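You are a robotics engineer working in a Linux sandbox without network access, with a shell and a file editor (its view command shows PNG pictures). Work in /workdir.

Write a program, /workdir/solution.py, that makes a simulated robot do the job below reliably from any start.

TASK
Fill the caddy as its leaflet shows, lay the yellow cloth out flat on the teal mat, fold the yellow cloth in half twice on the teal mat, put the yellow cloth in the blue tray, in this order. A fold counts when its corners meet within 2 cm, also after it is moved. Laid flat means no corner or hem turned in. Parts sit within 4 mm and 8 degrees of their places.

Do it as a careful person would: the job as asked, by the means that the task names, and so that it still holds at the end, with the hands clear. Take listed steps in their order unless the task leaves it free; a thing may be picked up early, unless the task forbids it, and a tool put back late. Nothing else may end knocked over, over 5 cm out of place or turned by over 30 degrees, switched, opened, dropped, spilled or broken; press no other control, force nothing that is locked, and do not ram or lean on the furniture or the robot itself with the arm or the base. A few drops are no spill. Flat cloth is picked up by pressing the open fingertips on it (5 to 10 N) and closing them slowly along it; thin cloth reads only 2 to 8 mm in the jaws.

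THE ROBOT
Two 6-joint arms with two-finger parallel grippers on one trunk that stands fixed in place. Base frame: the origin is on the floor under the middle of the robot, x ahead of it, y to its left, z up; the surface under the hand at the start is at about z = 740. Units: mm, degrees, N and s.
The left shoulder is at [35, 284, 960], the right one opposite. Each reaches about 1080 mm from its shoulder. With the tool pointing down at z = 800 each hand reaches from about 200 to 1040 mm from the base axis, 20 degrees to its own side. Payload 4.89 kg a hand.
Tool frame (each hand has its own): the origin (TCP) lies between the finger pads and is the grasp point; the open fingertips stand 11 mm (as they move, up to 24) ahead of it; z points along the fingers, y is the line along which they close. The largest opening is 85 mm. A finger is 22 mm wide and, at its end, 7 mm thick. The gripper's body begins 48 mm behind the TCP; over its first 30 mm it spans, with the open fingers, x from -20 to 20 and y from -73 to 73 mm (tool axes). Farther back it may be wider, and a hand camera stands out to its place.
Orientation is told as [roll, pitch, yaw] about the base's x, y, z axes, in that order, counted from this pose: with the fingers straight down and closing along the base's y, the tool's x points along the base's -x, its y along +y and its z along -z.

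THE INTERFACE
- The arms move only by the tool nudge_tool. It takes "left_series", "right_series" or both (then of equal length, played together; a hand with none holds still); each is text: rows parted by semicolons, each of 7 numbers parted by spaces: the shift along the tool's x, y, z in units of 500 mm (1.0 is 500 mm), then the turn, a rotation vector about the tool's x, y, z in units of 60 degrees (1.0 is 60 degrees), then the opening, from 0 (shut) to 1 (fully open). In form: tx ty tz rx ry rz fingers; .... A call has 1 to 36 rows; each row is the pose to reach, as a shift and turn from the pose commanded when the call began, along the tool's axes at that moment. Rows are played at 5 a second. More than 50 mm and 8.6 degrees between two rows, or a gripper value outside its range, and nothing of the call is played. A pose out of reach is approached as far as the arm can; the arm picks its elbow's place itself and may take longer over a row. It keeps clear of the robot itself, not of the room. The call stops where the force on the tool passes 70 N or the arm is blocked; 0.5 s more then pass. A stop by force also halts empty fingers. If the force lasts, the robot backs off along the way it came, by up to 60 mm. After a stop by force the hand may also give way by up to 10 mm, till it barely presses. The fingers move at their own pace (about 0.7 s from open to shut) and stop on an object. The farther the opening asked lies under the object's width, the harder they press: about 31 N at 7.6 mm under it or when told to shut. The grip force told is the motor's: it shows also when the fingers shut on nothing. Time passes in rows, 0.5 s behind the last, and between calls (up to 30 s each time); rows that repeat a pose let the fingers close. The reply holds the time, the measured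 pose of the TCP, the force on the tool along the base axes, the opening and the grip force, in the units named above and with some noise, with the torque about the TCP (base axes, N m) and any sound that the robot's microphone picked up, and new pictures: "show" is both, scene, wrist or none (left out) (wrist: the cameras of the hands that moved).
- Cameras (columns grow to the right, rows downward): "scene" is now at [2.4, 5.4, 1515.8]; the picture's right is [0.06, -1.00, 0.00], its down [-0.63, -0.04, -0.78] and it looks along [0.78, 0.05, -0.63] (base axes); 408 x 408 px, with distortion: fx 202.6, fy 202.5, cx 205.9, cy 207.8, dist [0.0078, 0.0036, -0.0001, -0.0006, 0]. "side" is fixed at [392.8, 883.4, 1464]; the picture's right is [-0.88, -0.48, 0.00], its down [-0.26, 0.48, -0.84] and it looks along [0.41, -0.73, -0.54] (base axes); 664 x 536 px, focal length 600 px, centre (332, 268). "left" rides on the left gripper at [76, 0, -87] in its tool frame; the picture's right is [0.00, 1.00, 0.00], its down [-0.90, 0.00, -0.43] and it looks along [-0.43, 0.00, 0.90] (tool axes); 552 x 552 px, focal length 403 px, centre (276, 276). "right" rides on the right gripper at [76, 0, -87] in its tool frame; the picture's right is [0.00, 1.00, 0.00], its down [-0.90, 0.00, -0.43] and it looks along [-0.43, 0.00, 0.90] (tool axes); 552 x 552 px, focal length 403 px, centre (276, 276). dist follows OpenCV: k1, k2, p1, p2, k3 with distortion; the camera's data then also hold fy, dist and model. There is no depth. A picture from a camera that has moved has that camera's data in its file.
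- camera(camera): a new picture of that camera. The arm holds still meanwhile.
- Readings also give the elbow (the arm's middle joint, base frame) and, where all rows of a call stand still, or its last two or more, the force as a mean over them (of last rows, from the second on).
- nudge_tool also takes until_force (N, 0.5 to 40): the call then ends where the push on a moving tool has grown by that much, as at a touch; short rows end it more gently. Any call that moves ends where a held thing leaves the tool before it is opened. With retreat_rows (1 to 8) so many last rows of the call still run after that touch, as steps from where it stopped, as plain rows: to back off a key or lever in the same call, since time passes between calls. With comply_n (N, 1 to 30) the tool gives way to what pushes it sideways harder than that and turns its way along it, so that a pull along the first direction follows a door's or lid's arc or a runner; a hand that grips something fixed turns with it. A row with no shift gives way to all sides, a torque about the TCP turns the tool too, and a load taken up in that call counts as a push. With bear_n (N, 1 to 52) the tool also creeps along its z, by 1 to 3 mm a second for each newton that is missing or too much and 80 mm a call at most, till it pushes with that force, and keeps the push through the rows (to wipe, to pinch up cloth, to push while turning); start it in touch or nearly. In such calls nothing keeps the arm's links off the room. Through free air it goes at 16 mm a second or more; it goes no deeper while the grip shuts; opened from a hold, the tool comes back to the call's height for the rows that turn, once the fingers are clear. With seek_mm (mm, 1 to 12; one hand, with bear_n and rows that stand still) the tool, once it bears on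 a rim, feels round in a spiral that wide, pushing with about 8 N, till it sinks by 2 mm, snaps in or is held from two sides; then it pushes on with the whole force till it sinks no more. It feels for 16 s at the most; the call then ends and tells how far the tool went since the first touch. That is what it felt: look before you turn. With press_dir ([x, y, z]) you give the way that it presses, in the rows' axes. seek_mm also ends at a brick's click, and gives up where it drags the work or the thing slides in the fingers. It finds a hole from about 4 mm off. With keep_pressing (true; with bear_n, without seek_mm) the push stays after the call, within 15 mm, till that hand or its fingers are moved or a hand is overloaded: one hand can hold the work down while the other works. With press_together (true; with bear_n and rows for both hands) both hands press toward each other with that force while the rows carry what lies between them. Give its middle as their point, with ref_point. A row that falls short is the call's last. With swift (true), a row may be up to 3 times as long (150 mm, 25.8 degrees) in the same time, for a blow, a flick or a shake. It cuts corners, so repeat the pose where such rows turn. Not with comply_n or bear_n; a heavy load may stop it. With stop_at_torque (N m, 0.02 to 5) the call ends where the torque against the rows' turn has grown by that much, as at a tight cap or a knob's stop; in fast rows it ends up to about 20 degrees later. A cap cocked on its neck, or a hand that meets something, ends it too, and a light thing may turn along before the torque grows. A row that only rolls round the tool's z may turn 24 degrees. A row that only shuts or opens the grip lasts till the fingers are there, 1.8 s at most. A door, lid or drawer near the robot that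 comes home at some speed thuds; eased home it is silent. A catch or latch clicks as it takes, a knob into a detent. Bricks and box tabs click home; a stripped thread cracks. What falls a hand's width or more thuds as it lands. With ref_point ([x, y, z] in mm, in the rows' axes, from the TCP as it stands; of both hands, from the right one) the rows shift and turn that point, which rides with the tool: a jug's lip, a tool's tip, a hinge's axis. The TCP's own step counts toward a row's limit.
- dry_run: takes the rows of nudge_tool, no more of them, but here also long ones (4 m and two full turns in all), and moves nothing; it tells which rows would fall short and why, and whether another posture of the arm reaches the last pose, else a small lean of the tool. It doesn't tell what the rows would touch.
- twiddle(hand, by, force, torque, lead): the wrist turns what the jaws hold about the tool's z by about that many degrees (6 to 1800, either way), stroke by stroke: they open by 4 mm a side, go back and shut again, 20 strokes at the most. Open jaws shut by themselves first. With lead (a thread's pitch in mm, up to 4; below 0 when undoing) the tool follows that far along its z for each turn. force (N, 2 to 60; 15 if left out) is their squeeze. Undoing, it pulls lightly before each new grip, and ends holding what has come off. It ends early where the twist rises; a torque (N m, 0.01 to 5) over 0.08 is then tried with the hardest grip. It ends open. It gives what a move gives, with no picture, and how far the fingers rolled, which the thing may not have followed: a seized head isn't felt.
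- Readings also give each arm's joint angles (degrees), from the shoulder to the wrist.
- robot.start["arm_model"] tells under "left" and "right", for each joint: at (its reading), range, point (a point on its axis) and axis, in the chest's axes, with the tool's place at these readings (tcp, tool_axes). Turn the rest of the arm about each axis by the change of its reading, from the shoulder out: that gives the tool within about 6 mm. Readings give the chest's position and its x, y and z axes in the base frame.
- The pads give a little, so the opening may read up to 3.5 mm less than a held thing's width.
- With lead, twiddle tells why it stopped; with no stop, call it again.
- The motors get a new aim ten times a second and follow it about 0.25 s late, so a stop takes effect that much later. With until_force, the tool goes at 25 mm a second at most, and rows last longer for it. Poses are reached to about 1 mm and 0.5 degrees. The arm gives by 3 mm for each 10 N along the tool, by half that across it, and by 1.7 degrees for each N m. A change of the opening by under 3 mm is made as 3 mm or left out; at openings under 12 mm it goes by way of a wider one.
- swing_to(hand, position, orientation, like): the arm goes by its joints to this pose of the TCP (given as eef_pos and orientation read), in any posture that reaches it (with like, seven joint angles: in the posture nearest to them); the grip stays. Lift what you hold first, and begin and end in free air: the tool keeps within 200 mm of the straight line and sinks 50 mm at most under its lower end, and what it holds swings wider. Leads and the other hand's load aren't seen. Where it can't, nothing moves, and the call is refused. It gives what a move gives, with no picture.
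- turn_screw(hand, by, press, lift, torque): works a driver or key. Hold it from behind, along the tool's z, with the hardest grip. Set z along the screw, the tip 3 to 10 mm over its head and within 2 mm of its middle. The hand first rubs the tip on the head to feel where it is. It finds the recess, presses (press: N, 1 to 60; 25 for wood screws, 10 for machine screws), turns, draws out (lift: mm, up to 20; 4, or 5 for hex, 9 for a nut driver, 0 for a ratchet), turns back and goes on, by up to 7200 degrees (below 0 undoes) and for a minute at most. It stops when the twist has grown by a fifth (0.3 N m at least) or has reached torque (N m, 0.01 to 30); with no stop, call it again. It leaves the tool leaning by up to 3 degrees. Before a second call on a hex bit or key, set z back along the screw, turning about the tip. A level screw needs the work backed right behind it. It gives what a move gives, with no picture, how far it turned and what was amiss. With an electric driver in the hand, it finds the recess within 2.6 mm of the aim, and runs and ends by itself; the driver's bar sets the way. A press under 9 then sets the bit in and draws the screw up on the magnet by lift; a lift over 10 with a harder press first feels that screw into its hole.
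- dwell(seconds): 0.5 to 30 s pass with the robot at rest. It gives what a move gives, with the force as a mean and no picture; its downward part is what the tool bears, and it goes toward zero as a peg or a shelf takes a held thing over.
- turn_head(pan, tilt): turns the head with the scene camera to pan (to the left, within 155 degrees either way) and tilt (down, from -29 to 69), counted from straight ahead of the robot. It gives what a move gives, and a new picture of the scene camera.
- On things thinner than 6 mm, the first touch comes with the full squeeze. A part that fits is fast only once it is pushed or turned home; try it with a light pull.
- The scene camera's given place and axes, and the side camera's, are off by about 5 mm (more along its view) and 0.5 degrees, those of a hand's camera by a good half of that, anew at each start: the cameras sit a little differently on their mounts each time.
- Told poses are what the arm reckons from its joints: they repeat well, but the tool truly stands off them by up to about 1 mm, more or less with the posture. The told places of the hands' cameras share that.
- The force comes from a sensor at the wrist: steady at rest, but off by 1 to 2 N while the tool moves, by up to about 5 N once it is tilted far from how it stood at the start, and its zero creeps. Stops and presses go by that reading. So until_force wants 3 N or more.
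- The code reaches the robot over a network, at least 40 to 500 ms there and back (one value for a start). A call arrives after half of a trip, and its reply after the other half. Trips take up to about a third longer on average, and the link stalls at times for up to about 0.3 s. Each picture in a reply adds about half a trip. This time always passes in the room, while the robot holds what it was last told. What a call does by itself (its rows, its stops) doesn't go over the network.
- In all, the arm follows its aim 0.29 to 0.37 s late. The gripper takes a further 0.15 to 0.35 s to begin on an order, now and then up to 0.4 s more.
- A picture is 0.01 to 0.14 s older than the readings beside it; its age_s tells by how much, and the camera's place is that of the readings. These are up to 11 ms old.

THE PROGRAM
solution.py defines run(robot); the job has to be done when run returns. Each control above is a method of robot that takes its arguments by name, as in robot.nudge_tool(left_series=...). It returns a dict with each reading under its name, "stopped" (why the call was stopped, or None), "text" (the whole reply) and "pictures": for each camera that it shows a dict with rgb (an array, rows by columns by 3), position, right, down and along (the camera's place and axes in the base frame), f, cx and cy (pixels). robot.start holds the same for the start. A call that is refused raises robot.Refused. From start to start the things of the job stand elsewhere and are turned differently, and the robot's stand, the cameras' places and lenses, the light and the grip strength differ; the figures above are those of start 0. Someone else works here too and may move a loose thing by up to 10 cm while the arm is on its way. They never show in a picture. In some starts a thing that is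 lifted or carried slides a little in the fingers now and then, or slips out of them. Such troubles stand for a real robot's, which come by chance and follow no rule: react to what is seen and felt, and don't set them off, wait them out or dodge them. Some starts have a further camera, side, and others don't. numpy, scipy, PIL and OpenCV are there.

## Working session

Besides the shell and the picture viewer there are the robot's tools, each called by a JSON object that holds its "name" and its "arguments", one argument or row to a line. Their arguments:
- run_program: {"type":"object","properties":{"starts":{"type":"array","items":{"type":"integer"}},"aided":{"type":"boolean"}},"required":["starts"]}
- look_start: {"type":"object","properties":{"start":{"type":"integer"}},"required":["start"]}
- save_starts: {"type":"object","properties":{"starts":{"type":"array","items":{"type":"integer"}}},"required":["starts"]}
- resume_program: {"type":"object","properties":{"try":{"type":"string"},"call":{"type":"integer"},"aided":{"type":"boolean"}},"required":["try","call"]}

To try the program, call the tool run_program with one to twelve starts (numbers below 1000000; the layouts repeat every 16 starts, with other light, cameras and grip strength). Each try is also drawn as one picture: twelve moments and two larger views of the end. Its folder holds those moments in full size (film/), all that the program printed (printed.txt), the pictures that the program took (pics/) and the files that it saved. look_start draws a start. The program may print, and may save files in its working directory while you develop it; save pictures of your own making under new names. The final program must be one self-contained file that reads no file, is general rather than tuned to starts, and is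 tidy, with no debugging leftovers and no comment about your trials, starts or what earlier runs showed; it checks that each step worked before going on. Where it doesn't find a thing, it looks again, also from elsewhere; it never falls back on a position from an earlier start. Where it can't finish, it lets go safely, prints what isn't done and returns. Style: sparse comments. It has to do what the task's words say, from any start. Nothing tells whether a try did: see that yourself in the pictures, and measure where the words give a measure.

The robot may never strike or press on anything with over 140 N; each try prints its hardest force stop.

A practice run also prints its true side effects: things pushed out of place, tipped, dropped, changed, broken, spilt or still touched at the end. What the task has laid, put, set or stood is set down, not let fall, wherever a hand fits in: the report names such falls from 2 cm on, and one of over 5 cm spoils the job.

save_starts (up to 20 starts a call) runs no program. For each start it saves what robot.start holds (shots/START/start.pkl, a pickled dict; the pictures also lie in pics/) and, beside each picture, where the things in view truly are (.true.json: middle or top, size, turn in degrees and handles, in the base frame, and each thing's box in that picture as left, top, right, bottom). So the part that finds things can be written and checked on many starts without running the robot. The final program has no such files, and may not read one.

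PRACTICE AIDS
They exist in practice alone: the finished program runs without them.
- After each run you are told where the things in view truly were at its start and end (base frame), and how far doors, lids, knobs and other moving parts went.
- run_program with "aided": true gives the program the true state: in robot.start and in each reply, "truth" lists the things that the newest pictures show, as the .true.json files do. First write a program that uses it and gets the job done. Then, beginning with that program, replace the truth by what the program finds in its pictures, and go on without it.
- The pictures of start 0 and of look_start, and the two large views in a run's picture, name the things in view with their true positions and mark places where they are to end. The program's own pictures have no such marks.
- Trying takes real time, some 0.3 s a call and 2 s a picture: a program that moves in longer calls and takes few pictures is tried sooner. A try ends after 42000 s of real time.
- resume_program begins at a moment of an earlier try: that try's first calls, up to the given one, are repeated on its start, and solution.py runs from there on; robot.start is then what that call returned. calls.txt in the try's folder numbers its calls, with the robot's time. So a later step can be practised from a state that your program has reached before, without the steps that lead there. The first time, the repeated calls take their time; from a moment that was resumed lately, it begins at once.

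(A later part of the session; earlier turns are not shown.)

```bash
cd /workdir && cat src/h_cloth.py; cat dev/mock.py
```

```text
# ---------------------------------------------------------------- spreading, folding and putting away the cloth

class Cloth:
    """The work on the cloth. It is taken by its faces where it has been made to stand over the table's edge."""

    TOP, OVERHANG, STANDOFF = MAT_HEIGHT + 1, 23.0, 3.0
    # How deep a hem lies in the jaws, and how far from its corners it is held for folding and for spreading.
    DEPTH, INSET, CLEAR = 9.0, 20.0, 42.0

    def __init__(self, bench):
        self.bench, self.rig, self.fingers = bench, bench.rig, Fingers(bench)
        self.edge = bench.edge
        self.lane = -np.clip(0.15 * bench.mat[1], -15, 30)
        self.xy = np.array([140.0, -320.0])
        self.misses = 0

    def run(self):
        self.bench.park("left")
        self.fingers.feel_empty()
        for _ in range(3):
            flat = self.spread()
            try:
                self.put_away(self.fold_again(self.fold_once(flat)))
                return
            except Setback as setback:
                note("@@SETBACK", setback)
                self.set_down()
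        raise Trouble("the cloth is not folded and in the tray")

    # -- looking

    def outline(self, views, thickness=1.0):
        outline = Outline(self.bench, views, self.xy, thickness)
        if not outline.found:
            raise Setback("the cloth is not where it was")
        return outline

    def find(self, thickness=1.0):
        """The cloth's whole outline, wherever it lies, as the right hand sees it from two sides or more."""
        bench, arm, views = self.bench, self.rig.arms["right"], []

        def sighted(view, xy):
            outline = Outline(bench, [view], own_axes(xy, bench.mat), thickness)
            return outline.middle if outline.found else None

        bench.park("left")
        for yaw in (0, 90, -50, 140, 30):
            xy = bench.on_mat(*self.xy)[:2]
            views.append(bench.look("right", xy, 410, roll=yaw - arm.bearing(xy)))
            outline = Outline(bench, views, self.xy, thickness)
            if not outline.found:
                self.xy, views = bench.search("yellow cloth", sighted, xy), []
                bench.park("left")
            elif outline.whole and len(views) > 1:
                break
            else:
                self.xy = outline.middle if outline.whole else (outline.middle + outline.points[outline.cut].mean(0)) / 2
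        outline = self.outline(views, thickness)
        self.xy = outline.middle
        note("@find", len(views), round(outline.share, 2), show=outline)
        return outline

    def watch(self, hands, x, y, span, bank):
        """What these hands see from well above the table, their cameras looking in from both sides."""
        fingers = self.fingers
        ways = {}
        for hand in hands:
            grip = abreast(np.array([x, y]), span, 0.0)[hand].but(bank=bank)
            ways[hand] = [fingers.in_reach(hand, fingers.pose(grip, WIDE, 250))]
        if len(hands) > 1 and fingers.tips("left")[1] - fingers.tips("right")[1] < 150:
            ways = {h: [shifted(self.rig.pose(h), (0, 70 * OUTER[h], 40))] + way for h, way in ways.items()}
        fingers.check(self.rig.move(ways, gaps=dict.fromkeys(hands, WIDE), step=44, settle=3))
        return {hand: self.rig.view(hand) for hand in hands}

    def watch_edge(self, hands, y, span):
        self.xy = np.array([self.edge + 120, y])
        return self.watch(hands, self.edge - 75, y, span, 25)

    def see(self, xy, thickness=1.0):
        """The outline of the cloth that has been laid down here."""
        self.xy = np.array(xy)
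        outline = self.outline(self.watch(HANDS, xy[0] - 45, xy[1], 220, 10).values(), thickness)
        note("@see", round(outline.share, 2), outline.whole, sides_of(outline.box())[:2], sides_of(outline.quad()).round(),
             [(round(c.angle), round(c.blunt), round(c.merit, 1)) for c in outline.corners], show=outline)
        self.xy = outline.middle
        return outline

    # -- taking

    def take_heap(self, outline):
        """Pinches the cloth near a tip that sticks out, and a little off the cloth's diagonal."""
        fingers = self.fingers
        gap = min(40.0 + 10 * self.misses, 70)
        tip = max(outline.points, key=lambda p: norm(p - outline.middle) - 0.5 * norm(p))
        near = outline.points[np.abs(np.linalg.norm(outline.points - tip, axis=1) - 50) < 3]
        inward = unit(near.mean(0) - tip)
        target = tip + (gap / 2 + 21) * inward - 14 * left_of(inward) * np.sign(left_of(inward)[0])
        spots = outline.origin + 4 * np.argwhere(outline.depths[::4, ::4] > 9)[:, ::-1]
        base = own_axes(self.rig.arms["right"].base, self.bench.mat)
        best = (np.inf, None)
        for xy in sorted(spots, key=lambda p: norm(p - target)):
            if norm(xy - target) / 4 > best[0]:
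                break
            for out in heading(xy - base) + np.array([90, 70, 110, 50, 130]):
                if outline.depth(np.array([xy + a * (gap / 2 + 3) * toward(out) for a in (-1, 1)])).min() > 5:
                    grip = Grip(xy, self.TOP, 1, out)
                    best = min(best, (fingers.orient("right", grip, gap) + norm(xy - target) / 4, grip), key=lambda b: b[0])
        grip = best[1]
        if grip is None:
            raise Trouble("the cloth is out of reach")
        seen = self.outline([fingers.hover("right", grip, 170)])
        note("@hover", tip, target, grip.place, seen.depth(grip.place[None]), norm(seen.middle - outline.middle), show=seen)
        if np.linalg.norm(seen.points - tip, axis=1).min() > 18 or seen.depth(grip.place[None])[0] < 4:
            raise Setback("the cloth is not where it was")
        if not fingers.pinch("right", grip, gap):
            self.misses += 1
            raise Setback("the fingers shut on nothing")
        away = unit(base - grip.place)
        fingers.sweep({"right": grip.but(out=heading(away), lean=0.0, side=np.sign(toward(grip.out + 90 * grip.side) @ left_of(away)))},
                      (30, 200, 0), (70, 410, 0), step=28, settle=0)

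    def take_tip(self, hand, outline):
        """Takes the cloth by the tip that trails toward the robot. The other hand holds on, if there is room for it."""
        fingers, holder, slid = self.fingers, other(hand), False
        for _ in range(8):
            tip = outline.points[np.argmin(outline.points[:, 0])]
            missing = tip[0] - (self.edge - self.OVERHANG - 4)
            if slid and missing < 11:
                y = outline.points[np.abs(outline.points[:, 0] - tip[0] - 6) < 6, 1]
                grips = {hand: Grip((self.edge - self.STANDOFF, y[np.abs(y - tip[1]) < 25].mean()), 2.0, OUTER[hand])}
                fingers.clamp(grips)
                fingers.lift(grips)
                return
            row = np.c_[np.full(121, max(tip[0] + 46, self.edge + 16)), tip[1] + np.arange(-60, 61)]
            press = row[np.argmax(np.minimum(outline.depth(row), 18) - np.abs(row[:, 1] - tip[1]) / 10)]
            held, step, slid = fingers.tips(holder), missing if missing > 16 or slid else -50.0, False
            if fingers.holds(holder):
                step = step / np.ceil(abs(step) / 80)
                grips = {holder: Grip(held, self.TOP, OUTER[holder], lean=10.0)}
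                if norm(held[:2] - (step, 0) - press) < 165:
                    fingers.sweep(grips, (-20, self.lowest(moved(grips, (20, 0))), 0))
                    fingers.drop(holder)
                    self.bench.park(holder)
                    step = 0
                else:
                    fingers.sweep(grips, (step, held[2] - self.TOP, -15), settle=0)
                    step = max(step, 0)
            if step:
                fingers.slide({hand: Grip(press, self.TOP, -1, 90, lean=22.0)}, 12.0, np.array([-step, 0]))
                slid = step > 0
            outline = self.outline(self.watch_edge([hand], tip[1], 200).values())
            note("@tip", outline.points[:, 0].min() - self.edge, show=outline)
        raise Setback("the cloth does not slide")

    def slide_hem(self, left, right):
        """Slides the hem between these corners over the table's edge."""
        middle, span, out = (left + right) / 2, norm(left - right), heading(left - right) + 90
        goal = np.array([self.edge - self.OVERHANG, np.clip(middle[1], self.lane - 25, self.lane + 25)])
        behind = max(self.OVERHANG + 18, self.edge + 18 - min(left[0], right[0]))
        if span > 200:
            presses = {h: Grip(goal + (behind, side * (span / 2 - 42)), self.TOP, -1, 90) for h, side in OUTER.items()}
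        else:
            presses = {"right": Grip(goal + (behind, 0), self.TOP, -1, 90)}
        self.slide_to(presses, goal, middle, out, 40.0 if span > 200 else 76.0)
        return goal[1]

    def slide_to(self, presses, goal, middle, out, gap):
        """Slides a hem from middle, facing out, to the goal, facing the robot. The presses are given at their end."""
        angle, end = wrap(180 - out), middle_of(presses)
        start = middle + spin(-angle)[:2, :2] @ (end - goal)
        self.fingers.slide(moved(presses, start - end, -angle), gap, end - start, angle)

    def take_hem(self, y, inset, thickness, hands=HANDS):
        """Takes the hem that lies about the table's edge, this far in from its corners; returns the grips."""
        fingers = self.fingers
        for attempt in range(5):
            views = self.watch_edge(hands, y, 220 * (len(hands) - 1))
            box = self.outline(views.values(), thickness).box()
            own = {hand: self.outline([views.get(hand, views["right"])], thickness) for hand in HANDS}
            corners = {hand: own[hand].tip_near(xy) for hand, xy in zip(HANDS, box)}
            lean = np.clip((250 + 2 * inset - norm(box[0] - box[1])) / 6, 0, 24) * (len(hands) - 1)
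            grips = {hand: Grip((self.edge - self.STANDOFF, corners[hand][1] - OUTER[hand] * inset), 2.0, OUTER[hand], lean=lean)
                     for hand in hands}
            over = np.array([self.edge - own[hand].nearest_at(grip.place[1]) for hand, grip in grips.items()])
            note("@hem", over, [c.round() for c in corners.values()], show=own["left"], also=own["right"])
            if np.abs(over - self.OVERHANG).max() < 10:
                fingers.clamp(grips)
                # A crease that stands on end keeps the jaws from gripping the layers around it.
                if max(map(self.rig.gap, hands)) < 6:
                    fingers.lift(grips)
                    return grips
                fingers.slip_out(grips)
                inset += 14 * (attempt + 1) * (-1) ** attempt
                continue
            ends = list(corners.values())
            if len(hands) > 1 and np.isfinite(over).all():
                ends = [np.array([self.edge - o, corner[1]]) for o, corner in zip(over, ends)]
            y = self.slide_hem(*ends)
        raise Setback("the hem cannot be taken")

    def set_down(self):
        """Lays on the mat whatever the hands may still hold, and frees them."""
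        rig, fingers = self.rig, self.fingers
        for hand in HANDS:
            x, _, z = fingers.tips(hand)
            if rig.gaps[hand] == 0 and z < 85 and x > self.edge - 20:
                fingers.drop(hand)
        holding = [hand for hand in HANDS if rig.gaps[hand] == 0]
        for hand in HANDS:
            if hand not in holding:
                self.bench.park(hand)
        if holding:
            self.xy = np.array([60.0, self.lane])
            grips = abreast(self.xy, 170 * (len(holding) - 1), self.TOP)
            rig.move({h: [fingers.in_reach(h, fingers.pose(grips[h], 0, z)) for z in (fingers.tips(h)[2], 15)] for h in holding}, step=20)
            fingers.drop(*holding)

    # -- spreading

    def lowest(self, grips):
        """How low the hands may go here."""
        return next((z for z in range(15, 150, 15)
                     if self.bench.clearance([self.fingers.pose(g, 50, z) for g in grips.values()], 50).min() > 15), 150)

    def trail(self, hands):
        """Hangs the cloth from these hands before the table, and draws it up over the edge; returns its y."""
        fingers, front = self.fingers, np.array([self.edge - 55, self.lane - 15])
        if len(hands) == 1:
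            hand, side = hands[0], OUTER[hands[0]]
            fingers.sweep({hand: Grip(front, self.TOP, side)}, (0, 410, 0), step=28)
            fingers.sweep({hand: Grip(front, self.TOP, side)}, (0, 220, 0), (-100, 120, 0), step=28, settle=0)
            fingers.sweep({hand: Grip(front + (370, side * 125), self.TOP, side, lean=10.0)}, (0, 90, -10))
            return front[1] + side * 35
        span = np.clip(norm(fingers.tips("left") - fingers.tips("right")) - 25, 170, 300)
        fingers.sweep(abreast(front, span, self.TOP, 25), (-120, 170, 15), (0, 320, 0), step=26)
        span = fingers.stretch(410)
        fingers.sweep(abreast(front, span, self.TOP, 25), (0, 305, 0), (-10, 190, 0), step=24, settle=0)
        grips = abreast(front + (370 if span < 305 else 300, 0), span, self.TOP, 10)
        height = self.lowest(grips)
        fingers.sweep(grips, (130, max(80, height), -5), (0, height, -5), step=18)
        return front[1]

    def open_out(self, outline):
        """The lowest tip of a hanging cloth is a corner; hung by that and one more spot, it is a neighbouring corner."""
        fingers, hands = self.fingers, ["right"]
        self.take_heap(outline)
        for _ in range(7):
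            y = self.trail(hands)
            if len(hands) > 1:
                fingers.drop(hands.pop(0))
            free = other(hands[0])
            outline = self.outline(self.watch_edge([free], y, 60).values())
            note("@trailed", round(outline.share, 2), outline.points[:, 0].min() - self.edge, outline.open_hem(), show=outline)
            if outline.open_hem():
                break
            self.take_tip(free, outline)
            hands = [hand for hand in hands if fingers.holds(hand)] + [free]
        self.set_down()
        return y

    def lay_flat(self, y):
        """Hangs the cloth by its near hem, with its side hems free to fall open, and lays it toward the robot."""
        fingers = self.fingers
        grips = self.take_hem(y, self.CLEAR, 1.0)
        middle, hang = np.array([-MAT_SIDE / 2 + 38, self.lane]), CLOTH_SIDE - self.DEPTH
        span = grips["left"].place[1] - grips["right"].place[1]
        fingers.sweep(abreast(middle, span, self.TOP, 8), (20, 190, 30), (-100, hang + 40, 15), step=26)
        grips = abreast(middle, fingers.stretch(span + 6), self.TOP, 8)
        fingers.sweep(grips, (-130, hang + 40, 15), (-298, hang + 35, 25), (-300, hang + 7, 25), step=24, settle=4)
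        fingers.sweep(grips, (-245, hang - 30, 25), (-120, 122, 35), (-25, 22, 50), (0, 8, 52), step=18)
        fingers.slip_out(grips)
        return self.see(middle + (CLOTH_SIDE / 2 - self.DEPTH, 0))

    def turn_over(self, y):
        """Brings the far hem to the front, so that the near one gets its turn to hang free."""
        self.take_hem(y, self.CLEAR, 1.0)
        y = self.trail(HANDS)
        self.fingers.drop(*HANDS)
        return y

    def spread(self):
        """Returns the outline of the flat cloth."""
        outline, lays = None, 0
        for _ in range(9):
            try:
                outline = outline or self.find()
                if np.abs(outline.points).max() < MAT_SIDE / 2 + 4 and outline.flat(lenience=max(0, lays - 1)):
                    return outline
                y = self.slide_hem(*outline.quad()[:2]) if outline.open_hem() else self.open_out(outline)
                if lays and outline.open_hem():
                    y = self.turn_over(y)
                outline, lays = self.lay_flat(y), lays + 1
            except Setback as setback:
                note("@@SETBACK", setback)
                self.set_down()
                outline = None
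        raise Trouble("the cloth will not lie flat")

    # -- folding

    def fold(self, y, width, thickness, near):
        """Hangs the cloth by its near hem, draws half of it up over the table's edge and brings the hem back over that."""
        fingers = self.fingers
        grips = self.take_hem(y, self.INSET, thickness)
        offsets = {hand: np.array([-self.DEPTH, side * self.INSET]) for hand, side in OUTER.items()}
        hang, rest = CLOTH_SIDE - self.DEPTH, CLOTH_SIDE / 2 - self.DEPTH
        grips = moved({h: g.but(z=MAT_HEIGHT + thickness) for h, g in grips.items()}, (near + self.DEPTH, self.lane) - middle_of(grips))
        front = near + self.DEPTH - self.edge + 50
        fingers.sweep(grips, (front - 40, 190, 30), (front, hang + 25, 8), step=24, settle=3)
        fingers.sweep(grips, (front, hang - 35, 0), (-60, hang - 35, -5), (-rest - 28, rest + 8, -5), (-rest + 25, rest - 4, -8),
                      step=16, settle=3)
        lower = {}
        for hand, grip in grips.items():
            outline = self.outline([self.rig.view(hand)], thickness)
            corner = outline.corner_near(grip.place + offsets[hand], 55)
            note("@lower", hand, corner and (corner.tip - grip.place - offsets[hand], corner.tip, corner.merit), show=outline)
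            if corner is None:
                raise Setback("the lower hem does not lie flat")
            lower[hand] = corner.tip
        angle = heading(lower["left"] - lower["right"]) - heading(sum(OUTER[h] * (g.place + offsets[h]) for h, g in grips.items()))
        ends = np.mean([lower[h] - spin(angle)[:2, :2] @ offsets[h] for h in HANDS], 0)
        grips = moved(grips, ends - middle_of(grips), angle)
        fingers.sweep(grips, (-rest + 30, rest - 8, 5), (-65, 90, 25), (-30, 48, 42), step=14)
        fingers.sweep(grips, (0, 9 + thickness, 50), step=10)
        note("@@placed", eyes=grips)
        fingers.slip_out(grips)
        return self.folded(ends + (rest / 2, 0), 3 * thickness, width, CLOTH_SIDE / 2)

    def folded(self, xy, thickness, width, length):
        """The outline, if it is an oblong of about this size."""
        outline = self.see(xy, thickness)
        if np.abs(sides_of(outline.box())[:2] - (width, length)).max() > 35:
            raise Setback("the fold is not even")
        return outline

    def fold_once(self, flat):
        note("@FLAT")
        return self.fold(self.slide_hem(*flat.quad()[:2]), CLOTH_SIDE, 1.0, -168.0)

    def fold_again(self, strip):
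        """Turns the doubled cloth so that one end stands over the edge, and folds it from there."""
        note("@FOLD1")
        box, goal = strip.box(), np.array([self.edge - self.OVERHANG, self.lane])
        near, ends = ("right", box[1:3]) if self.bench.mat[1] > 0 else ("left", box[[3, 0]])
        presses = {hand: Grip(goal + (behind, 0), self.TOP, -1, 90, lean) for hand, behind, lean in ((near, 50, 8), (other(near), 262, 0))}
        self.slide_to(presses, goal, ends.mean(0), heading(ends[0] - ends[1]) + 90, 64.0)
        return self.fold(goal[1], CLOTH_SIDE / 2, 3.0, -176.0)

    def put_away(self, stack):
        bench, fingers = self.bench, self.fingers
        note("@FOLD2")
        bench.park("left")
        fingers.slide({"right": Grip(stack.box().mean(0), self.TOP, -1, 0)}, 76.0, np.zeros(2), 180)
        grips = self.take_hem(stack.middle[1], CLOTH_SIDE / 4, 6.0, ["right"])
        hang = CLOTH_SIDE / 2 - self.DEPTH
        fingers.sweep(grips, (-60, 110, 35), (-90, hang + 60, 10), settle=0)
        for _ in range(4):
            out, tray = 180 + wrap(bench.tray[3] - bench.mat[3], 90), own_axes(bench.tray, bench.mat)
            grips = {"right": Grip(tray + 58 * toward(out), TRAY_FLOOR, -1, out)}
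            fingers.sweep(grips, (-150, hang + 70, 10), step=26, settle=3)
            if self.tray_stands():
                break
        # The tray's far rim combs the free corners straight.
        fingers.sweep(grips, (-215, hang + 60, 10), (-215, hang - 8, 10), step=16)
        fingers.sweep(grips, (-130, hang - 12, 15), (-55, hang - 60, 25), (0, 12, 40), step=14)
        fingers.slip_out(grips, 0.9)
        self.xy = tray
        outline = self.find(9)
        note("@TRAY", sides_of(outline.box())[:2])
        if np.abs(own_axes(placed(np.c_[outline.points, 0 * outline.points[:, 0]], bench.mat), bench.tray)).max() > TRAY_SIDE / 2 + 4:
            raise Setback("the cloth is not in the tray")

    def tray_stands(self):
        """Looks past the hanging cloth at the tray, notes where it is, and tells whether it has stayed."""
        bench, view = self.bench, self.rig.view("right")
        view.clear *= cv2.dilate(view.colour("yellow"), np.ones((13, 13))) < 0.3
        was = bench.tray
        fits = [TRAY.fit([view], where, reaches=(14, 7, 4, 2))
                for where, _ in TRAY.candidates([view], was[:3], 130)]
        best = max(fits, key=lambda where: np.prod(TRAY.support(view, where)))
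        note("@tray", best - was, TRAY.support(view, best))
        if TRAY.support(view, best)[0] > 0.6:
            bench.tray = best
        return norm(bench.tray[:2] - was[:2]) < 8
import sys,pickle,time,traceback; sys.path.insert(0,'/workdir/dev')
from util import *
from scipy.spatial.transform import Rotation as Ro
N=load(); globals().update(N); VERB=sys.argv[2:3]==['v']
N['note']=lambda *a,**k: VERB and print(*[str(x)[:150] for x in a]) if str(a[0]) not in('press','closed','stretch') else None
def box(c,a,b): return np.array(c)+np.array([[-1,1],[-1,-1],[1,-1],[1,1]])*[a/2,b/2]
def balls(arm,pose):
    A=axes_of(pose); b=hand_balls(50)[-5:]; c=pose[:3]-arm.tool*A[:,2]; out=at(toward(arm.bearing(c)),0); ac=np.cross(UP,out); link=unit(np.cross(A[:,2],ac))
    w2=c-arm.wrist*link; w1=w2-arm.offset*ac*.95; inn=unit(w2-w1); v=w1-arm.base; r,z=v@out,v[2]; d=min(np.hypot(r,z),816)
    a=np.arctan2(z,r)+np.arccos(np.clip((425**2+d*d-392**2)/(2*425*d),-1,1)); el=arm.base+425*(np.cos(a)*out+np.sin(a)*UP)
    P=[c-15*A[:,2],c+35*A[:,2],w2-15*link,w2+35*link,w1-15*inn,w1+45*inn]+[w1+t*(el-w1) for t in(.2,.4,.6,.8,1)]
    return np.vstack([np.c_[b[:,:3]@A.T+pose[:3],b[:,3]],np.c_[P,np.full(len(P),46)]])
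class Mock:
    def __init__(s,start):
        s.start=pickle.load(open(f'/workdir/shots/{start}/start.pkl','rb')); s.T=truth(start); s.y0=s.T['teal mat']['top'][1]
        s.P={h:pose_of(s.start[h+'_eef_pos']) for h in HANDS}; s.g={h:85. for h in HANDS}; s.n=0; s.arms={h:Arm(s.start,h) for h in HANDS}; s.t=0; s.bad={}; s.taut=335
    Refused=KeyboardInterrupt
    def rep(s,stopped=None):
        r={'stopped':stopped,'text':''}
        for h in HANDS:
            p=s.P[h]; tip=backed(p,-tip_ahead(s.g[h]))[2]-11*abs(axes_of(p)[2,0])
            r.update({h+'_eef_pos':p[:3],h+'_orientation':[p[5],-p[4],p[3]],h+'_finger_gap':max(s.g[h],2. if s.n>4 else .3),h+'_wrist_force':[0,0,max(0,743-tip)/.3*(p[0]>585)],h+'_ft_torque':[0,0,0],h+'_gripper_force':0})
        return r
    def flag(s,what,v):
        k=(what,'/'.join(f'{f.name}:{f.lineno}' for f in traceback.extract_stack() if f.name not in('<module>','one','run','nudge_tool','flag','play','move','go','g','spread','check'))[-60:]); s.bad[k]=round(min(s.bad.get(k,1e9),v))
    def nudge_tool(s,until_force=None,**k):
        s.n+=1; R={h:np.array([list(map(float,r.split())) for r in k[h+'_series'].split(';')]) for h in HANDS if h+'_series' in k}; P0=dict(s.P)
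        n=len(next(iter(R.values()))); assert n<=36 and all(len(r)==n for r in R.values()); s.t+=.8
        for i in range(n):
            s.t+=.2
            for h in R:
                r=R[h][i]; A=axes_of(P0[h]); last=s.P[h]
                p=pose_with(P0[h][:3]+A@r[:3]*500,A@Ro.from_rotvec(r[3:6]*60,degrees=True).as_matrix())
                assert norm(p[:3]-last[:3])<=50 and np.degrees(Ro.from_matrix(axes_of(p).T@axes_of(last)).magnitude())<=8.6,(p,last)
                sp,roll=s.arms[h].solve(p)
                if sp<0 or abs(roll)>170: s.flag('REACH'+h,min(sp,170-abs(roll)))
                s.P[h]=p; s.g[h]=r[6]*85
                if p[2]<950 and p[0]>600 and (c:=s.b.clearance([p],round(s.g[h],-1))[0])<8: s.flag('room'+h,c)
            W=[balls(s.arms[h],s.P[h]) for h in HANDS]
            d=(np.linalg.norm(W[0][:,None,:3]-W[1][:,:3],axis=2)-W[0][:,3:]-W[1][:,3]).min()
            if d<35: s.flag('hands',d)
            if until_force and (any(s.rep()[h+'_wrist_force'][2]>3 for h in R) or len(R)>1 and s.P['left'][2]>1000 and norm(s.P['left'][:3]-s.P['right'][:3])>s.taut): return s.rep('force')
        return s.rep()
    def camera(s,camera):
        p=s.P[camera]; A=axes_of(p); C=A@CAMERA_AXES; pos=p[:3]+A@CAMERA
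        pic=dict(rgb=np.full((552,552,3),200,np.uint8),position=pos,right=C[:,0],down=C[:,1],along=C[:,2],f=403.,cx=276.,cy=276.)
        v=View(pic)
        for poly,z,col in ((box((820,s.y0),380,380),742,(30,130,130)),(box((730,s.y0-335),220,220),755,(40,80,170)),(s.c+(820,s.y0),743,(210,180,50))):
            cv2.fillPoly(pic['rgb'],[(v.project(np.c_[poly,np.full(len(poly),z)])*16).astype(np.int32)],col,cv2.LINE_AA,4)
        return {**s.rep(),'pictures':{camera:pic}}
def one(start):
    m=Mock(start); b=m.b=Bench(m); T=m.T; y0=m.y0; b.rig.gains={h:np.ones(3) for h in HANDS}; b.rig.mounts={h:np.zeros(6) for h in HANDS}
    b.mat=stand((820,y0),740); b.tray=stand((730,y0-335),740); b.edge=-240.
    b.caddy=stand(T["pouring caddy"]["centre"],740,T["pouring caddy"]["yaw"]); b.block=stand(T["rod block"]["centre"],740,T["rod block"]["yaw"])
    for p in b.parts: w=placed(p.seat,b.caddy); p.where=stand(w,w[2],b.caddy[3])
    c=np.array(T['yellow cloth']['own_corners'])[:,:2]-(820,y0); m.c=np.array([c[3],c[3]+80*toward(heading(c[0]-c[3])-15),c[0],c[1],c[1]+(60,40),c[3]+(35,-90)])
    C=Cloth(b); F=C.fingers; yc=C.lane
    def hook(o,name,fn,before=False):
        f=getattr(o,name)
        def g(*a,**k):
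            if before: fn(*a,**k)
            r=f(*a,**k)
            if not before: fn(*a,**k)
            return r
        setattr(o,name,g)
    def put(c): m.c=np.array(c,float)
    kite=lambda L,sd:np.array([(30,0),(-110,60),(-160,55),(-215,10),(-150,-60)])*(L/245,1)+(45-30*L/245,yc-15+sd*35)+(0,0)
    seq=iter(([kite(150,-1),kite(300,1)] if len(sys.argv)>3 else [kite(265,-1)])+[np.array([(5,160),(-205,20),(5,-160)])+(0,yc-15),box((-65,yc-15),275,275)])
    def trailed(hands): put(next(seq)); m.taut=335 if len(hands)==1 else 275
    hook(C,'trail',trailed)
    def slid(p,gap,shift,angle=0): mid=middle_of(p); put((m.c-mid)@spin(angle)[:2,:2].T+mid+shift); print('slide',shift.round(),round(angle),end='; ')
    hook(F,'slide',slid)
    seen=iter([box((-25,yc),295,295),box((-77,yc),146,290),box((-98,yc),148,148)])
    hook(C,'see',lambda *a:(put(next(seen)),print('see',m.n,round(m.t),end='; ')),True)
    lows=iter([None,box((-65,yc),160,290),box((-85,yc),160,146),box((-90,-335),148,148)])
    def took(*a):
        c=next(lows)
        if c is not None: put(c)
    hook(C,'take_hem',took)
    sd=C.set_down
    def set_down():
        if sys.exc_info()[0]: traceback.print_exc(limit=-2); raise SystemExit
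        sd()
    C.set_down=set_down
    t=time.time(); C.run(); b.park('right'); print('\nstart',start,y0,'ok',m.n,round(m.t),round(time.time()-t))
    for k,v in m.bad.items(): print('   ',*k,v)
if __name__=='__main__':
    for s in sys.argv[1].split(','): one(int(s))
```

```bash
cd /workdir && cat dev/lg.sh dev/sub.py dev/util.py dev/osheet.py; ls runs | tail -20; grep -n "FLAT" -A60 runs/040_start5/log.txt | cut -c1-260
```

```text
#!/bin/bash
# lg.sh RUN "STARTS" PATTERN [width]
for s in $2; do echo "== $s"; grep -E "^\[[0-9]+ [0-9]+s [0-9]+r\] @*($3)" /workdir/runs/$1_start$s/log.txt | sed -E 's/stopped in row.*got/STOP/; s/ [0-9]+s [0-9]+r\]/]/; s/\(([01]\.[0-9]+)\)/\1/g; s/@//g' | cut -c1-${4:-220}; done
def sub(f,a,b):
    f='/workdir/src/'+f if '/' not in f else f
    s=open(f).read(); assert s.count(a)==1,(f,a,s.count(a)); open(f,'w').write(s.replace(a,b))
def between(f,a,b,new):
    f='/workdir/src/'+f if '/' not in f else f
    s=open(f).read(); assert s.count(a)==1,(f,a,s.count(a)); i=s.index(a); j=s.index(b,i+1) if b else len(s); open(f,'w').write(s[:i]+new+s[j:])
import json,glob,numpy as np,cv2
from PIL import Image
def pic(path):
    d=json.load(open(path[:-4]+'.json')); d={k:(np.array(v,float) if isinstance(v,list) else v) for k,v in d.items()}
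    d['rgb']=np.array(Image.open(path).convert('RGB')); return d
def truth(s):
    T={}
    for f in glob.glob(f'/workdir/shots/{s}/pics/*.true.json'):
        for t in json.load(open(f))['things']: T[t['name']]=t
    return T
def sheet(ims,cols,out='/workdir/out/m.png',scale=1,labels=None):
    ims=[np.array(Image.open(i).convert('RGB')) if isinstance(i,str) else i for i in ims]
    ims=[np.dstack([i]*3) if i.ndim==2 else i for i in ims]
    ims=[cv2.resize(np.ascontiguousarray(i).astype(np.uint8),None,fx=scale,fy=scale,interpolation=cv2.INTER_AREA if scale<1 else cv2.INTER_CUBIC) for i in ims]
    h=max(i.shape[0] for i in ims);w=max(i.shape[1] for i in ims)
    S=np.zeros((h*((len(ims)-1)//cols+1),w*cols,3),np.uint8)
    for k,i in enumerate(ims):
        if labels: cv2.putText(i,str(labels[k]),(4,16),0,.5,(255,0,0),2)
        S[k//cols*h:k//cols*h+i.shape[0],k%cols*w:k%cols*w+i.shape[1]]=i
    Image.fromarray(S).save(out)
def load():
    ns={}
    for f in sorted(glob.glob('/workdir/src/[a-z]_*.py')): exec(compile(open(f).read(),f,'exec'),ns)
    return ns
def draw(view,pts,im=None,col=(0,255,0),k=1):
    if im is None: im=cv2.resize(view.rgb.astype(np.uint8),None,fx=k,fy=k,interpolation=cv2.INTER_CUBIC)
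    for u,v in view.project(pts):
        if abs(u)<1e4 and abs(v)<1e4: cv2.circle(im,(int(((u+.5)*k-.5)*16),int(((v+.5)*k-.5)*16)),16,col,-1,cv2.LINE_AA,4)
    return im
import sys,os,re; sys.path.insert(0,'/workdir/dev')
from util import *
# osheet.py RUN STARTS TAGS [first count cols scale]: outline drawings
run,starts,tags=sys.argv[1:4]; a=sys.argv[4:]+['0','99','8','.42'][len(sys.argv)-4:]
ims=[];lab=[]
for s in starts.split(','):
    d=f'/workdir/runs/{run}_start{s}'; ns=[int(m[0]) for m in re.findall(r'^\[(\d+) \S+ \S+\] @(%s) '%tags,open(d+'/log.txt').read(),re.M)]
    ns=[n for n in ns if os.path.exists(f'{d}/o_{n:04d}.jpg')][int(a[0]):][:int(a[1])]
    for n in ns: ims.append(f'{d}/o_{n:04d}.jpg'); lab.append(f'{s}:{n}')
sheet(ims,int(a[2]),scale=float(a[3]),labels=lab)
035_start5
035_start6
035_start7
035_start8
036_start1
037_start1
038_start1
039_start0
039_start1
039_start10
039_start11
039_start13
039_start14
039_start2
039_start3
039_start4
039_start5
039_start6
039_start7
040_start5
63:[181 853s 1820r] @FLAT | T -163,131,2 134,130,5 138,-158,6 -157,-163,2 o=1.0 d=297,288,295,294,417,413
64-[185 864s 1833r] pressed [((2.47), [-0.1, -0.5, 4.2]), ((2.67), [-0.5, 0 , 4.6])] | 
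65-[186 867s 1840r] @@slid [-102.8 -0.8] -1.16 None [([-222.7, 88.3, -1 ], [1.1, 0.3, 2.9]), ([-222.3, -119.6, -1.1], [1.2, 0.5, 2.2])] | T -261,132,-4 34,125,5 34,-164,6 -261,-163,-4 o=1.0 d=295,289,295,295,418,412
66-[191 874s 1848r] @hem [24 23] [[-265, 135], [-263, -166]] | T -260,132,-11 34,125,5 34,-164,6 -258,-163,-12 o=1.0 d=295,289,293,295,418,410
67-[193 880s 1853r] @@under [[-243.5, 114.5], [-243.5, -145.6]] | T -260,132,-11 34,125,5 34,-164,6 -258,-163,-12 o=1.0 d=295,289,293,295,418,410
68-[196 883s 1859r] @@scooped | T -262,130,7 34,125,5 34,-164,6 -261,-161,8 o=1.0 d=296,289,295,291,417,411
69-[202 890s 1878r] @@clamped [1.6, 1.6] | T -262,131,7 34,125,5 34,-164,6 -259,-161,5 o=1.0 d=296,289,293,292,418,409
70-[205 892s 1883r] swept (-8, 45, 55) [(1.6, [-236, 114, 47]), (1.6, [-236, -146, 47])] | 
71-[206 896s 1900r] @@swept (131.5, 311.0, 8) [(1.6, [-290, 114, 314]), (1.6, [-290, -144, 315])] | T -291,131,326 -305,123,29 -282,-161,26 -291,-160,324 o=0.07 d=297,285,298,291,419,409
72-[208 904s 1931r] @@swept (-113.5, 134.5, -8) [(1.6, [-45, 116, 137]), (1.6, [-45, -145, 137])] | T -43,133,149 -157,123,18 -160,-160,2 -43,-160,146 o=0.52 d=174,283,186,293,348,331
73-[210 904s 1933r] @lower left ([9.3, -20.5], [-158.7, 114.6], (0.80)) | T -43,133,149 -157,123,18 -160,-160,2 -43,-160,146 o=0.52 d=174,283,186,293,348,331
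74-[211 904s 1934r] @lower right ([8.7, 5.6], [-159.3, -159.4], (1.0)) | T -43,133,149 -157,123,18 -160,-160,2 -43,-160,146 o=0.52 d=174,283,186,293,348,331
75-[212 909s 1950r] @@swept (-30, 48, 42) [(1.6, [-120, 108, 51]), (1.6, [-120, -153, 51])] | T -128,124,60 -154,125,16 -162,-162,2 -127,-168,58 o=0.52 d=51,287,66,292,294,297
76-[214 911s 1962r] @@swept (0, 10.0, 50) [(1.6, [-150, 107, 14]), (1.6, [-150, -153, 14])] | T -159,124,21 -155,129,11 -167,-163,2 -158,-168,19 o=0.51 d=12,292,20,292,288,297
77-[215 911s 1965r] @@placed | T -159,124,21 -155,129,11 -167,-163,2 -158,-168,19 o=0.51 d=12,292,20,292,288,297
78-[222 920s 1975r] @see 0.5 True [300.8 152.1] [290 144 298 151] [(90, 1, (1.0)), (94, 2, (1.0)), (87, 4, (0.9)), (107, 4, (0.2))] | T -162,125,7 -155,130,9 -167,-163,2 -158,-170,3 o=0.52 d=9,293,11,295,288,300
79-[222 920s 1975r] @FOLD1 | T -162,125,7 -155,130,9 -167,-163,2 -158,-170,3 o=0.52 d=9,293,11,295,288,300
80-[226 931s 1985r] pressed [((2.54), [-0.9, -0.4, 5.5]), ((2.99), [0.1, 0.4, 3.6])] | 
81-[227 937s 2008r] @@slid [-19.1 0.2] -89.16 None [([-212.5, -15.8, -4 ], [0.9, -0.4, 6.7]), ([-1.3, -14.5, -3.2], [-0.6, 1.1, 5.1])] | T 32,61,3 38,55,4 -257,57,-7 -264,50,-3 o=0.52 d=9,295,11,296,289,302
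82-[232 944s 2018r] @hem [26.6 23.1] [[-265, 61], [-263, -91]] | T 31,61,5 37,54,6 -255,58,-9 -263,50,-7 o=0.52 d=9,292,11,294,286,300
83-[234 952s 2023r] @@under [[-243.5, 41.1], [-243.5, -71.4]] | T 31,61,5 37,54,6 -255,58,-9 -263,50,-7 o=0.52 d=9,292,11,294,286,300
84-[237 954s 2029r] @@scooped | T 31,61,5 37,54,6 -257,57,7 -261,50,13 o=0.52 d=9,294,10,292,288,298
85-[243 961s 2050r] @@clamped [2.0, 2.0] | T 31,61,5 37,54,6 -254,57,4 -262,51,9 o=0.52 d=9,291,11,293,285,299
86-[246 963s 2056r] swept (-8, 45, 55) [(2.0, [-235, 41, 49]), (2.0, [-235, -71, 49])] | 
87-[247 967s 2075r] @@swept (123.5, 311.0, 8) [(2.0, [-290, 41, 320]), (2.0, [-291, -72, 321])] | T -294,57,34 -295,47,32 -290,56,323 -291,50,331 o=0.05 d=10,291,10,297,289,299
88-[249 975s 2098r] @@swept (-113.5, 134.5, -8) [(2.0, [-53, 41, 143]), (2.0, [-54, -71, 143])] | T -165,59,5 -174,49,5 -53,57,146 -51,50,154 o=0.27 d=13,186,11,188,180,193
89-[251 975s 2100r] @lower left ([10.7, -0.8], [-165.3, 60.5], (0.85)) | T -165,59,5 -174,49,5 -53,57,146 -51,50,154 o=0.27 d=13,186,11,188,180,193
90-[252 975s 2102r] @lower right ([0.9, 2.5], [-175.1, -88.7], (0.77)) | T -165,59,5 -174,49,5 -53,57,146 -51,50,154 o=0.27 d=13,186,11,188,180,193
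91-[253 980s 2120r] @@swept (-30, 48, 42) [(2.0, [-128, 40, 57]), (2.0, [-136, -73, 56])] | T -165,59,5 -174,49,5 -128,56,58 -135,50,65 o=0.27 d=13,71,12,68,65,72
92-[255 983s 2133r] @@swept (0, 12.0, 50) [(2.0, [-157, 41, 20]), (2.0, [-164, -71, 20])] | T -164,60,5 -173,50,5 -158,57,21 -166,51,27 o=0.26 d=13,23,12,24,17,23
93-[256 983s 2138r] @@placed | T -164,60,5 -173,50,5 -158,57,21 -166,51,27 o=0.26 d=13,23,12,24,17,23
94-[263 993s 2153r] @see 0.24 True [147.9 149.8] [143 145 150 149] [(90, 2, (1.0)), (81, 5, (0.8)), (90, 5, (0.9)), (91, 4, (0.9))] | T -164,60,2 -174,51,2 -171,55,4 -171,52,8 o=0.26 d=13,5,5,12,9,7
95-[263 993s 2153r] @FOLD2 | T -164,60,2 -174,51,2 -171,55,4 -171,52,8 o=0.26 d=13,5,5,12,9,7
96-[268 1009s 2173r] pressed [((3.59), [-0.5, -0.5, 4.7])] | 
97-[270 1018s 2234r] @@slid [0 0] 180 None [([-98.6, -19 , -6.4], [0.5, -0.3, 5 ])] | T -34,-99,2 -23,-90,2 -27,-94,4 -26,-91,8 o=0.26 d=14,6,5,13,9,7
98-[274 1023s 2242r] @hem [-70] [[-169, 58], [-172, -90]] | T -34,-100,2 -23,-90,2 -27,-94,4 -27,-91,8 o=0.26 d=15,6,5,13,9,7
99-[277 1032s 2258r] pressed [((3.39), [-0.7, -1.1, 4.1])] | 
100-[278 1035s 2281r] @@slid [-93.2 0.6] 0.90 None [([-222 , -15.8, -8.1], [1.2, -0.1, 2.8])] | T -124,-97,2 -115,-87,2 -118,-92,4 -118,-89,7 o=0.27 d=13,6,4,11,8,6
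101-[282 1042s 2295r] @hem [29] [[-268, 54], [-269, -91]] | T -124,-97,2 -115,-87,2 -118,-92,4 -119,-89,7 o=0.27 d=13,6,4,11,8,7
102-[284 1048s 2299r] @@under [[-243.5, -17.7]] | T -124,-97,2 -115,-87,2 -118,-92,4 -119,-89,7 o=0.27 d=13,6,4,11,8,7
103-[286 1050s 2307r] @@scooped | T -124,-97,2 -115,-87,2 -118,-92,4 -119,-89,7 o=0.27 d=13,6,4,11,8,7
104-[288 1052s 2319r] @@clamped [3.2] | T -125,-97,2 -115,-88,2 -118,-92,4 -121,-89,7 o=0.27 d=13,5,5,10,9,8
105-[290 1054s 2332r] swept (-8, 45, 55) [(2.8, [-235, -18, 46])] | 
106-[291 1057s 2348r] swept (-90, 198.5, 10) [(2.8, [-153, -17, 201])] | 
107-[292 1062s 2371r] @@swept (-150, 208.5, 10) [(2.8, [1, -335, 214])] | T -26,-410,84 -20,-400,79 -1,-406,76 26,-393,79 o=0.07 d=13,20,30,55,27,47
108-[294 1062s 2373r] @tray [0.3 -0.3 0 -0.1 0 0 ] (1.0, 0.46) | T -21,-411,83 -15,-401,78 -3,-406,76 28,-394,79 o=0.07 d=13,13,33,52,20,44
109-[295 1066s 2389r] @@swept (-215, 130.5, 10) [(2.8, [66, -335, 134])] | T 45,-411,4 49,-401,0 58,-407,1 93,-394,0 o=0.07 d=11,11,37,51,14,45
110-[297 1071s 2427r] @@swept (0, 12, 40) [(2.8, [-149, -335, 17])] | T -30,-420,4 -20,-411,5 -21,-416,5 -23,-410,8 o=0.25 d=13,5,7,13,10,4
111-[304 1085s 2447r] @find 2 0.24 | T -29,-420,4 -20,-411,5 -21,-416,5 -23,-410,8 o=0.26 d=13,5,7,12,9,4
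112-[304 1085s 2447r] @TRAY [150.7 148.8] | T -29,-420,4 -20,-411,5 -21,-416,5 -23,-410,8 o=0.26 d=13,5,7,12,9,4
113-[304 1085s 2448r] @@end | T -29,-420,4 -20,-411,5 -21,-416,5 -23,-410,8 o=0.26 d=13,5,7,12,9,4
```

```bash
cd /workdir && cut -c1-200 runs/034_start12/log.txt | head -40; ls runs/034_start12/pics | head -60 | tr '\n' ' '; ls dev
```

```text
[24 59s 51r] {'left': [0.2, -0.1, -0.1, 0.8, -0.7, -0.1], 'right': [0.1, 0.2, 0.2, -0 , 3.4, -0.2]} [821 199.9 740.4 0 0 0 ] [888.7 602.7 740.4 112.8 0 0 ] [730.7 -135.6 740.4 0.1 0 0 ] -240.5 | 
[27 65s 56r] bring purple mould left True 0 310 293 [865 256.5 742.4 129.7] | 
[29 68s 60r] seen [-0.9 0.4 0 0.1] | 
[32 76s 67r] gripped 46.3 14.8 None | 
[33 78s 70r] lifted 46.3 13.9 None | 
[35 82s 80r] carried 46.3 14.6 | 
[35 82s 80r] hold 0.78 [-0 -0.4 0 -0.7 0 0 ] | 
[35 82s 80r] caddy [-0.1 0.3 0 -0 ] [0.7 0.5] | 
[37 86s 87r] down [-0.1 -0.1 4.4] [0.5 -0.1 0.2] | 
[39 88s 91r] carried 46.1 14.5 | 
[39 88s 91r] hold 0.45 [0.6 -0.1 0 -0.3 -4.8 -2.1] | 
[39 88s 91r] caddy [-0 -0.1 0 0 ] [0.8 0.5] | 
[41 92s 97r] down [-0.1 -0 6.1] [0.4 0.1 0.3] | 
[43 94s 100r] carried 46.1 14.3 | 
[43 94s 100r] hold 0.42 [0.7 0 0 -0.3 -7.5 -3.3] | 
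[43 94s 100r] caddy [-0.1 0.2 0 -0 ] [0.8 0.5] | 
[45 98s 106r] down [0.1 -0.3 5.6] [-0.1 -0.3 0.4] | 
[47 99s 109r] carried 46.1 14.3 | 
[47 99s 109r] hold 0.41 [3 -0.1 -0 0.2 4.2 2.5] | 
[47 99s 109r] caddy [0.2 0.1 0 0 ] [0.8 0.5] | 
[49 103s 115r] down [-0.3 0 6.2] [0.6 -0.4 0.4] | 
[51 105s 118r] carried 46.1 14.6 | 
[51 105s 118r] hold 0.42 [2.7 -0.1 -0 0.3 4 2.3] | 
[51 105s 118r] caddy [-0 0 0 0] [0.8 0.5] | 
[53 109s 123r] down [-0.1 -0.8 6.1] [-0.1 -0.3 -0.1] | 
[53 109s 124r] Traceback (most recent call last):
 File "solution.py", line 1926, in run
 Filler(bench).run(views)
 ~~~~~~~~~~~~~~~~~^^^^^^^
 File "solution.py", line 878, in run
 self.bring(part)
 ~~~~~~~~~~^^^^^^
 File "solution.py", line 1005, in bring
 self.put(hold, goal, put_yaw, to_seat)
 ~~~~~~~~^^^^^^^^^^^^^^^^^^^^^^^^^^^^^^
 File "solution.py", line 1060, in put
 if not self.carry(hold, shifted(hold.pose_for(goal, yaw), aside)):
 ~~~~~~~~~~^^^^^^^^^^^^^^^^^^^^^^^^^^^^^^^^^^^^^^^^^^^^^^^^
 File "solution.py", line 1046, in carry
 if hold.lost() or not self.bench.travel(hold.hand, goal, step=24, settle=2):
000_left.json 000_left.png 000_right.json 000_right.png 000_scene.json 000_scene.png 000_side.json 000_side.png 004_left.json 004_left.png 006_left.json 006_left.png 009_left.json 009_left.png 011_left.json 011_left.png 015_left.json 015_left.png 019_right.json 019_right.png 022_right.json 022_right.png 026_right.json 026_right.png 029_right.json 029_right.png 031_right.json 031_right.png 035_left.json 035_left.png 038_left.json 038_left.png 046_left.json 046_left.png 051_left.json 051_left.png 056_left.json 056_left.png 061_left.json 061_left.png 066_left.json 066_left.png build.sh
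cl.py
f_all.py
f_common.py
f_data.py
f_fill.py
f_prim.py
f_x.py
f_y.py
hovers.py
lg.sh
meas.py
meas2.py
meas3.py
mock.py
odd.py
old
osheet.py
reach.py
sh.py
show.py
sub.py
t_det.py
t_held.py
t_held2.py
t_held3.py
t_held4.py
t_held5.py
tab.py
util.py
```

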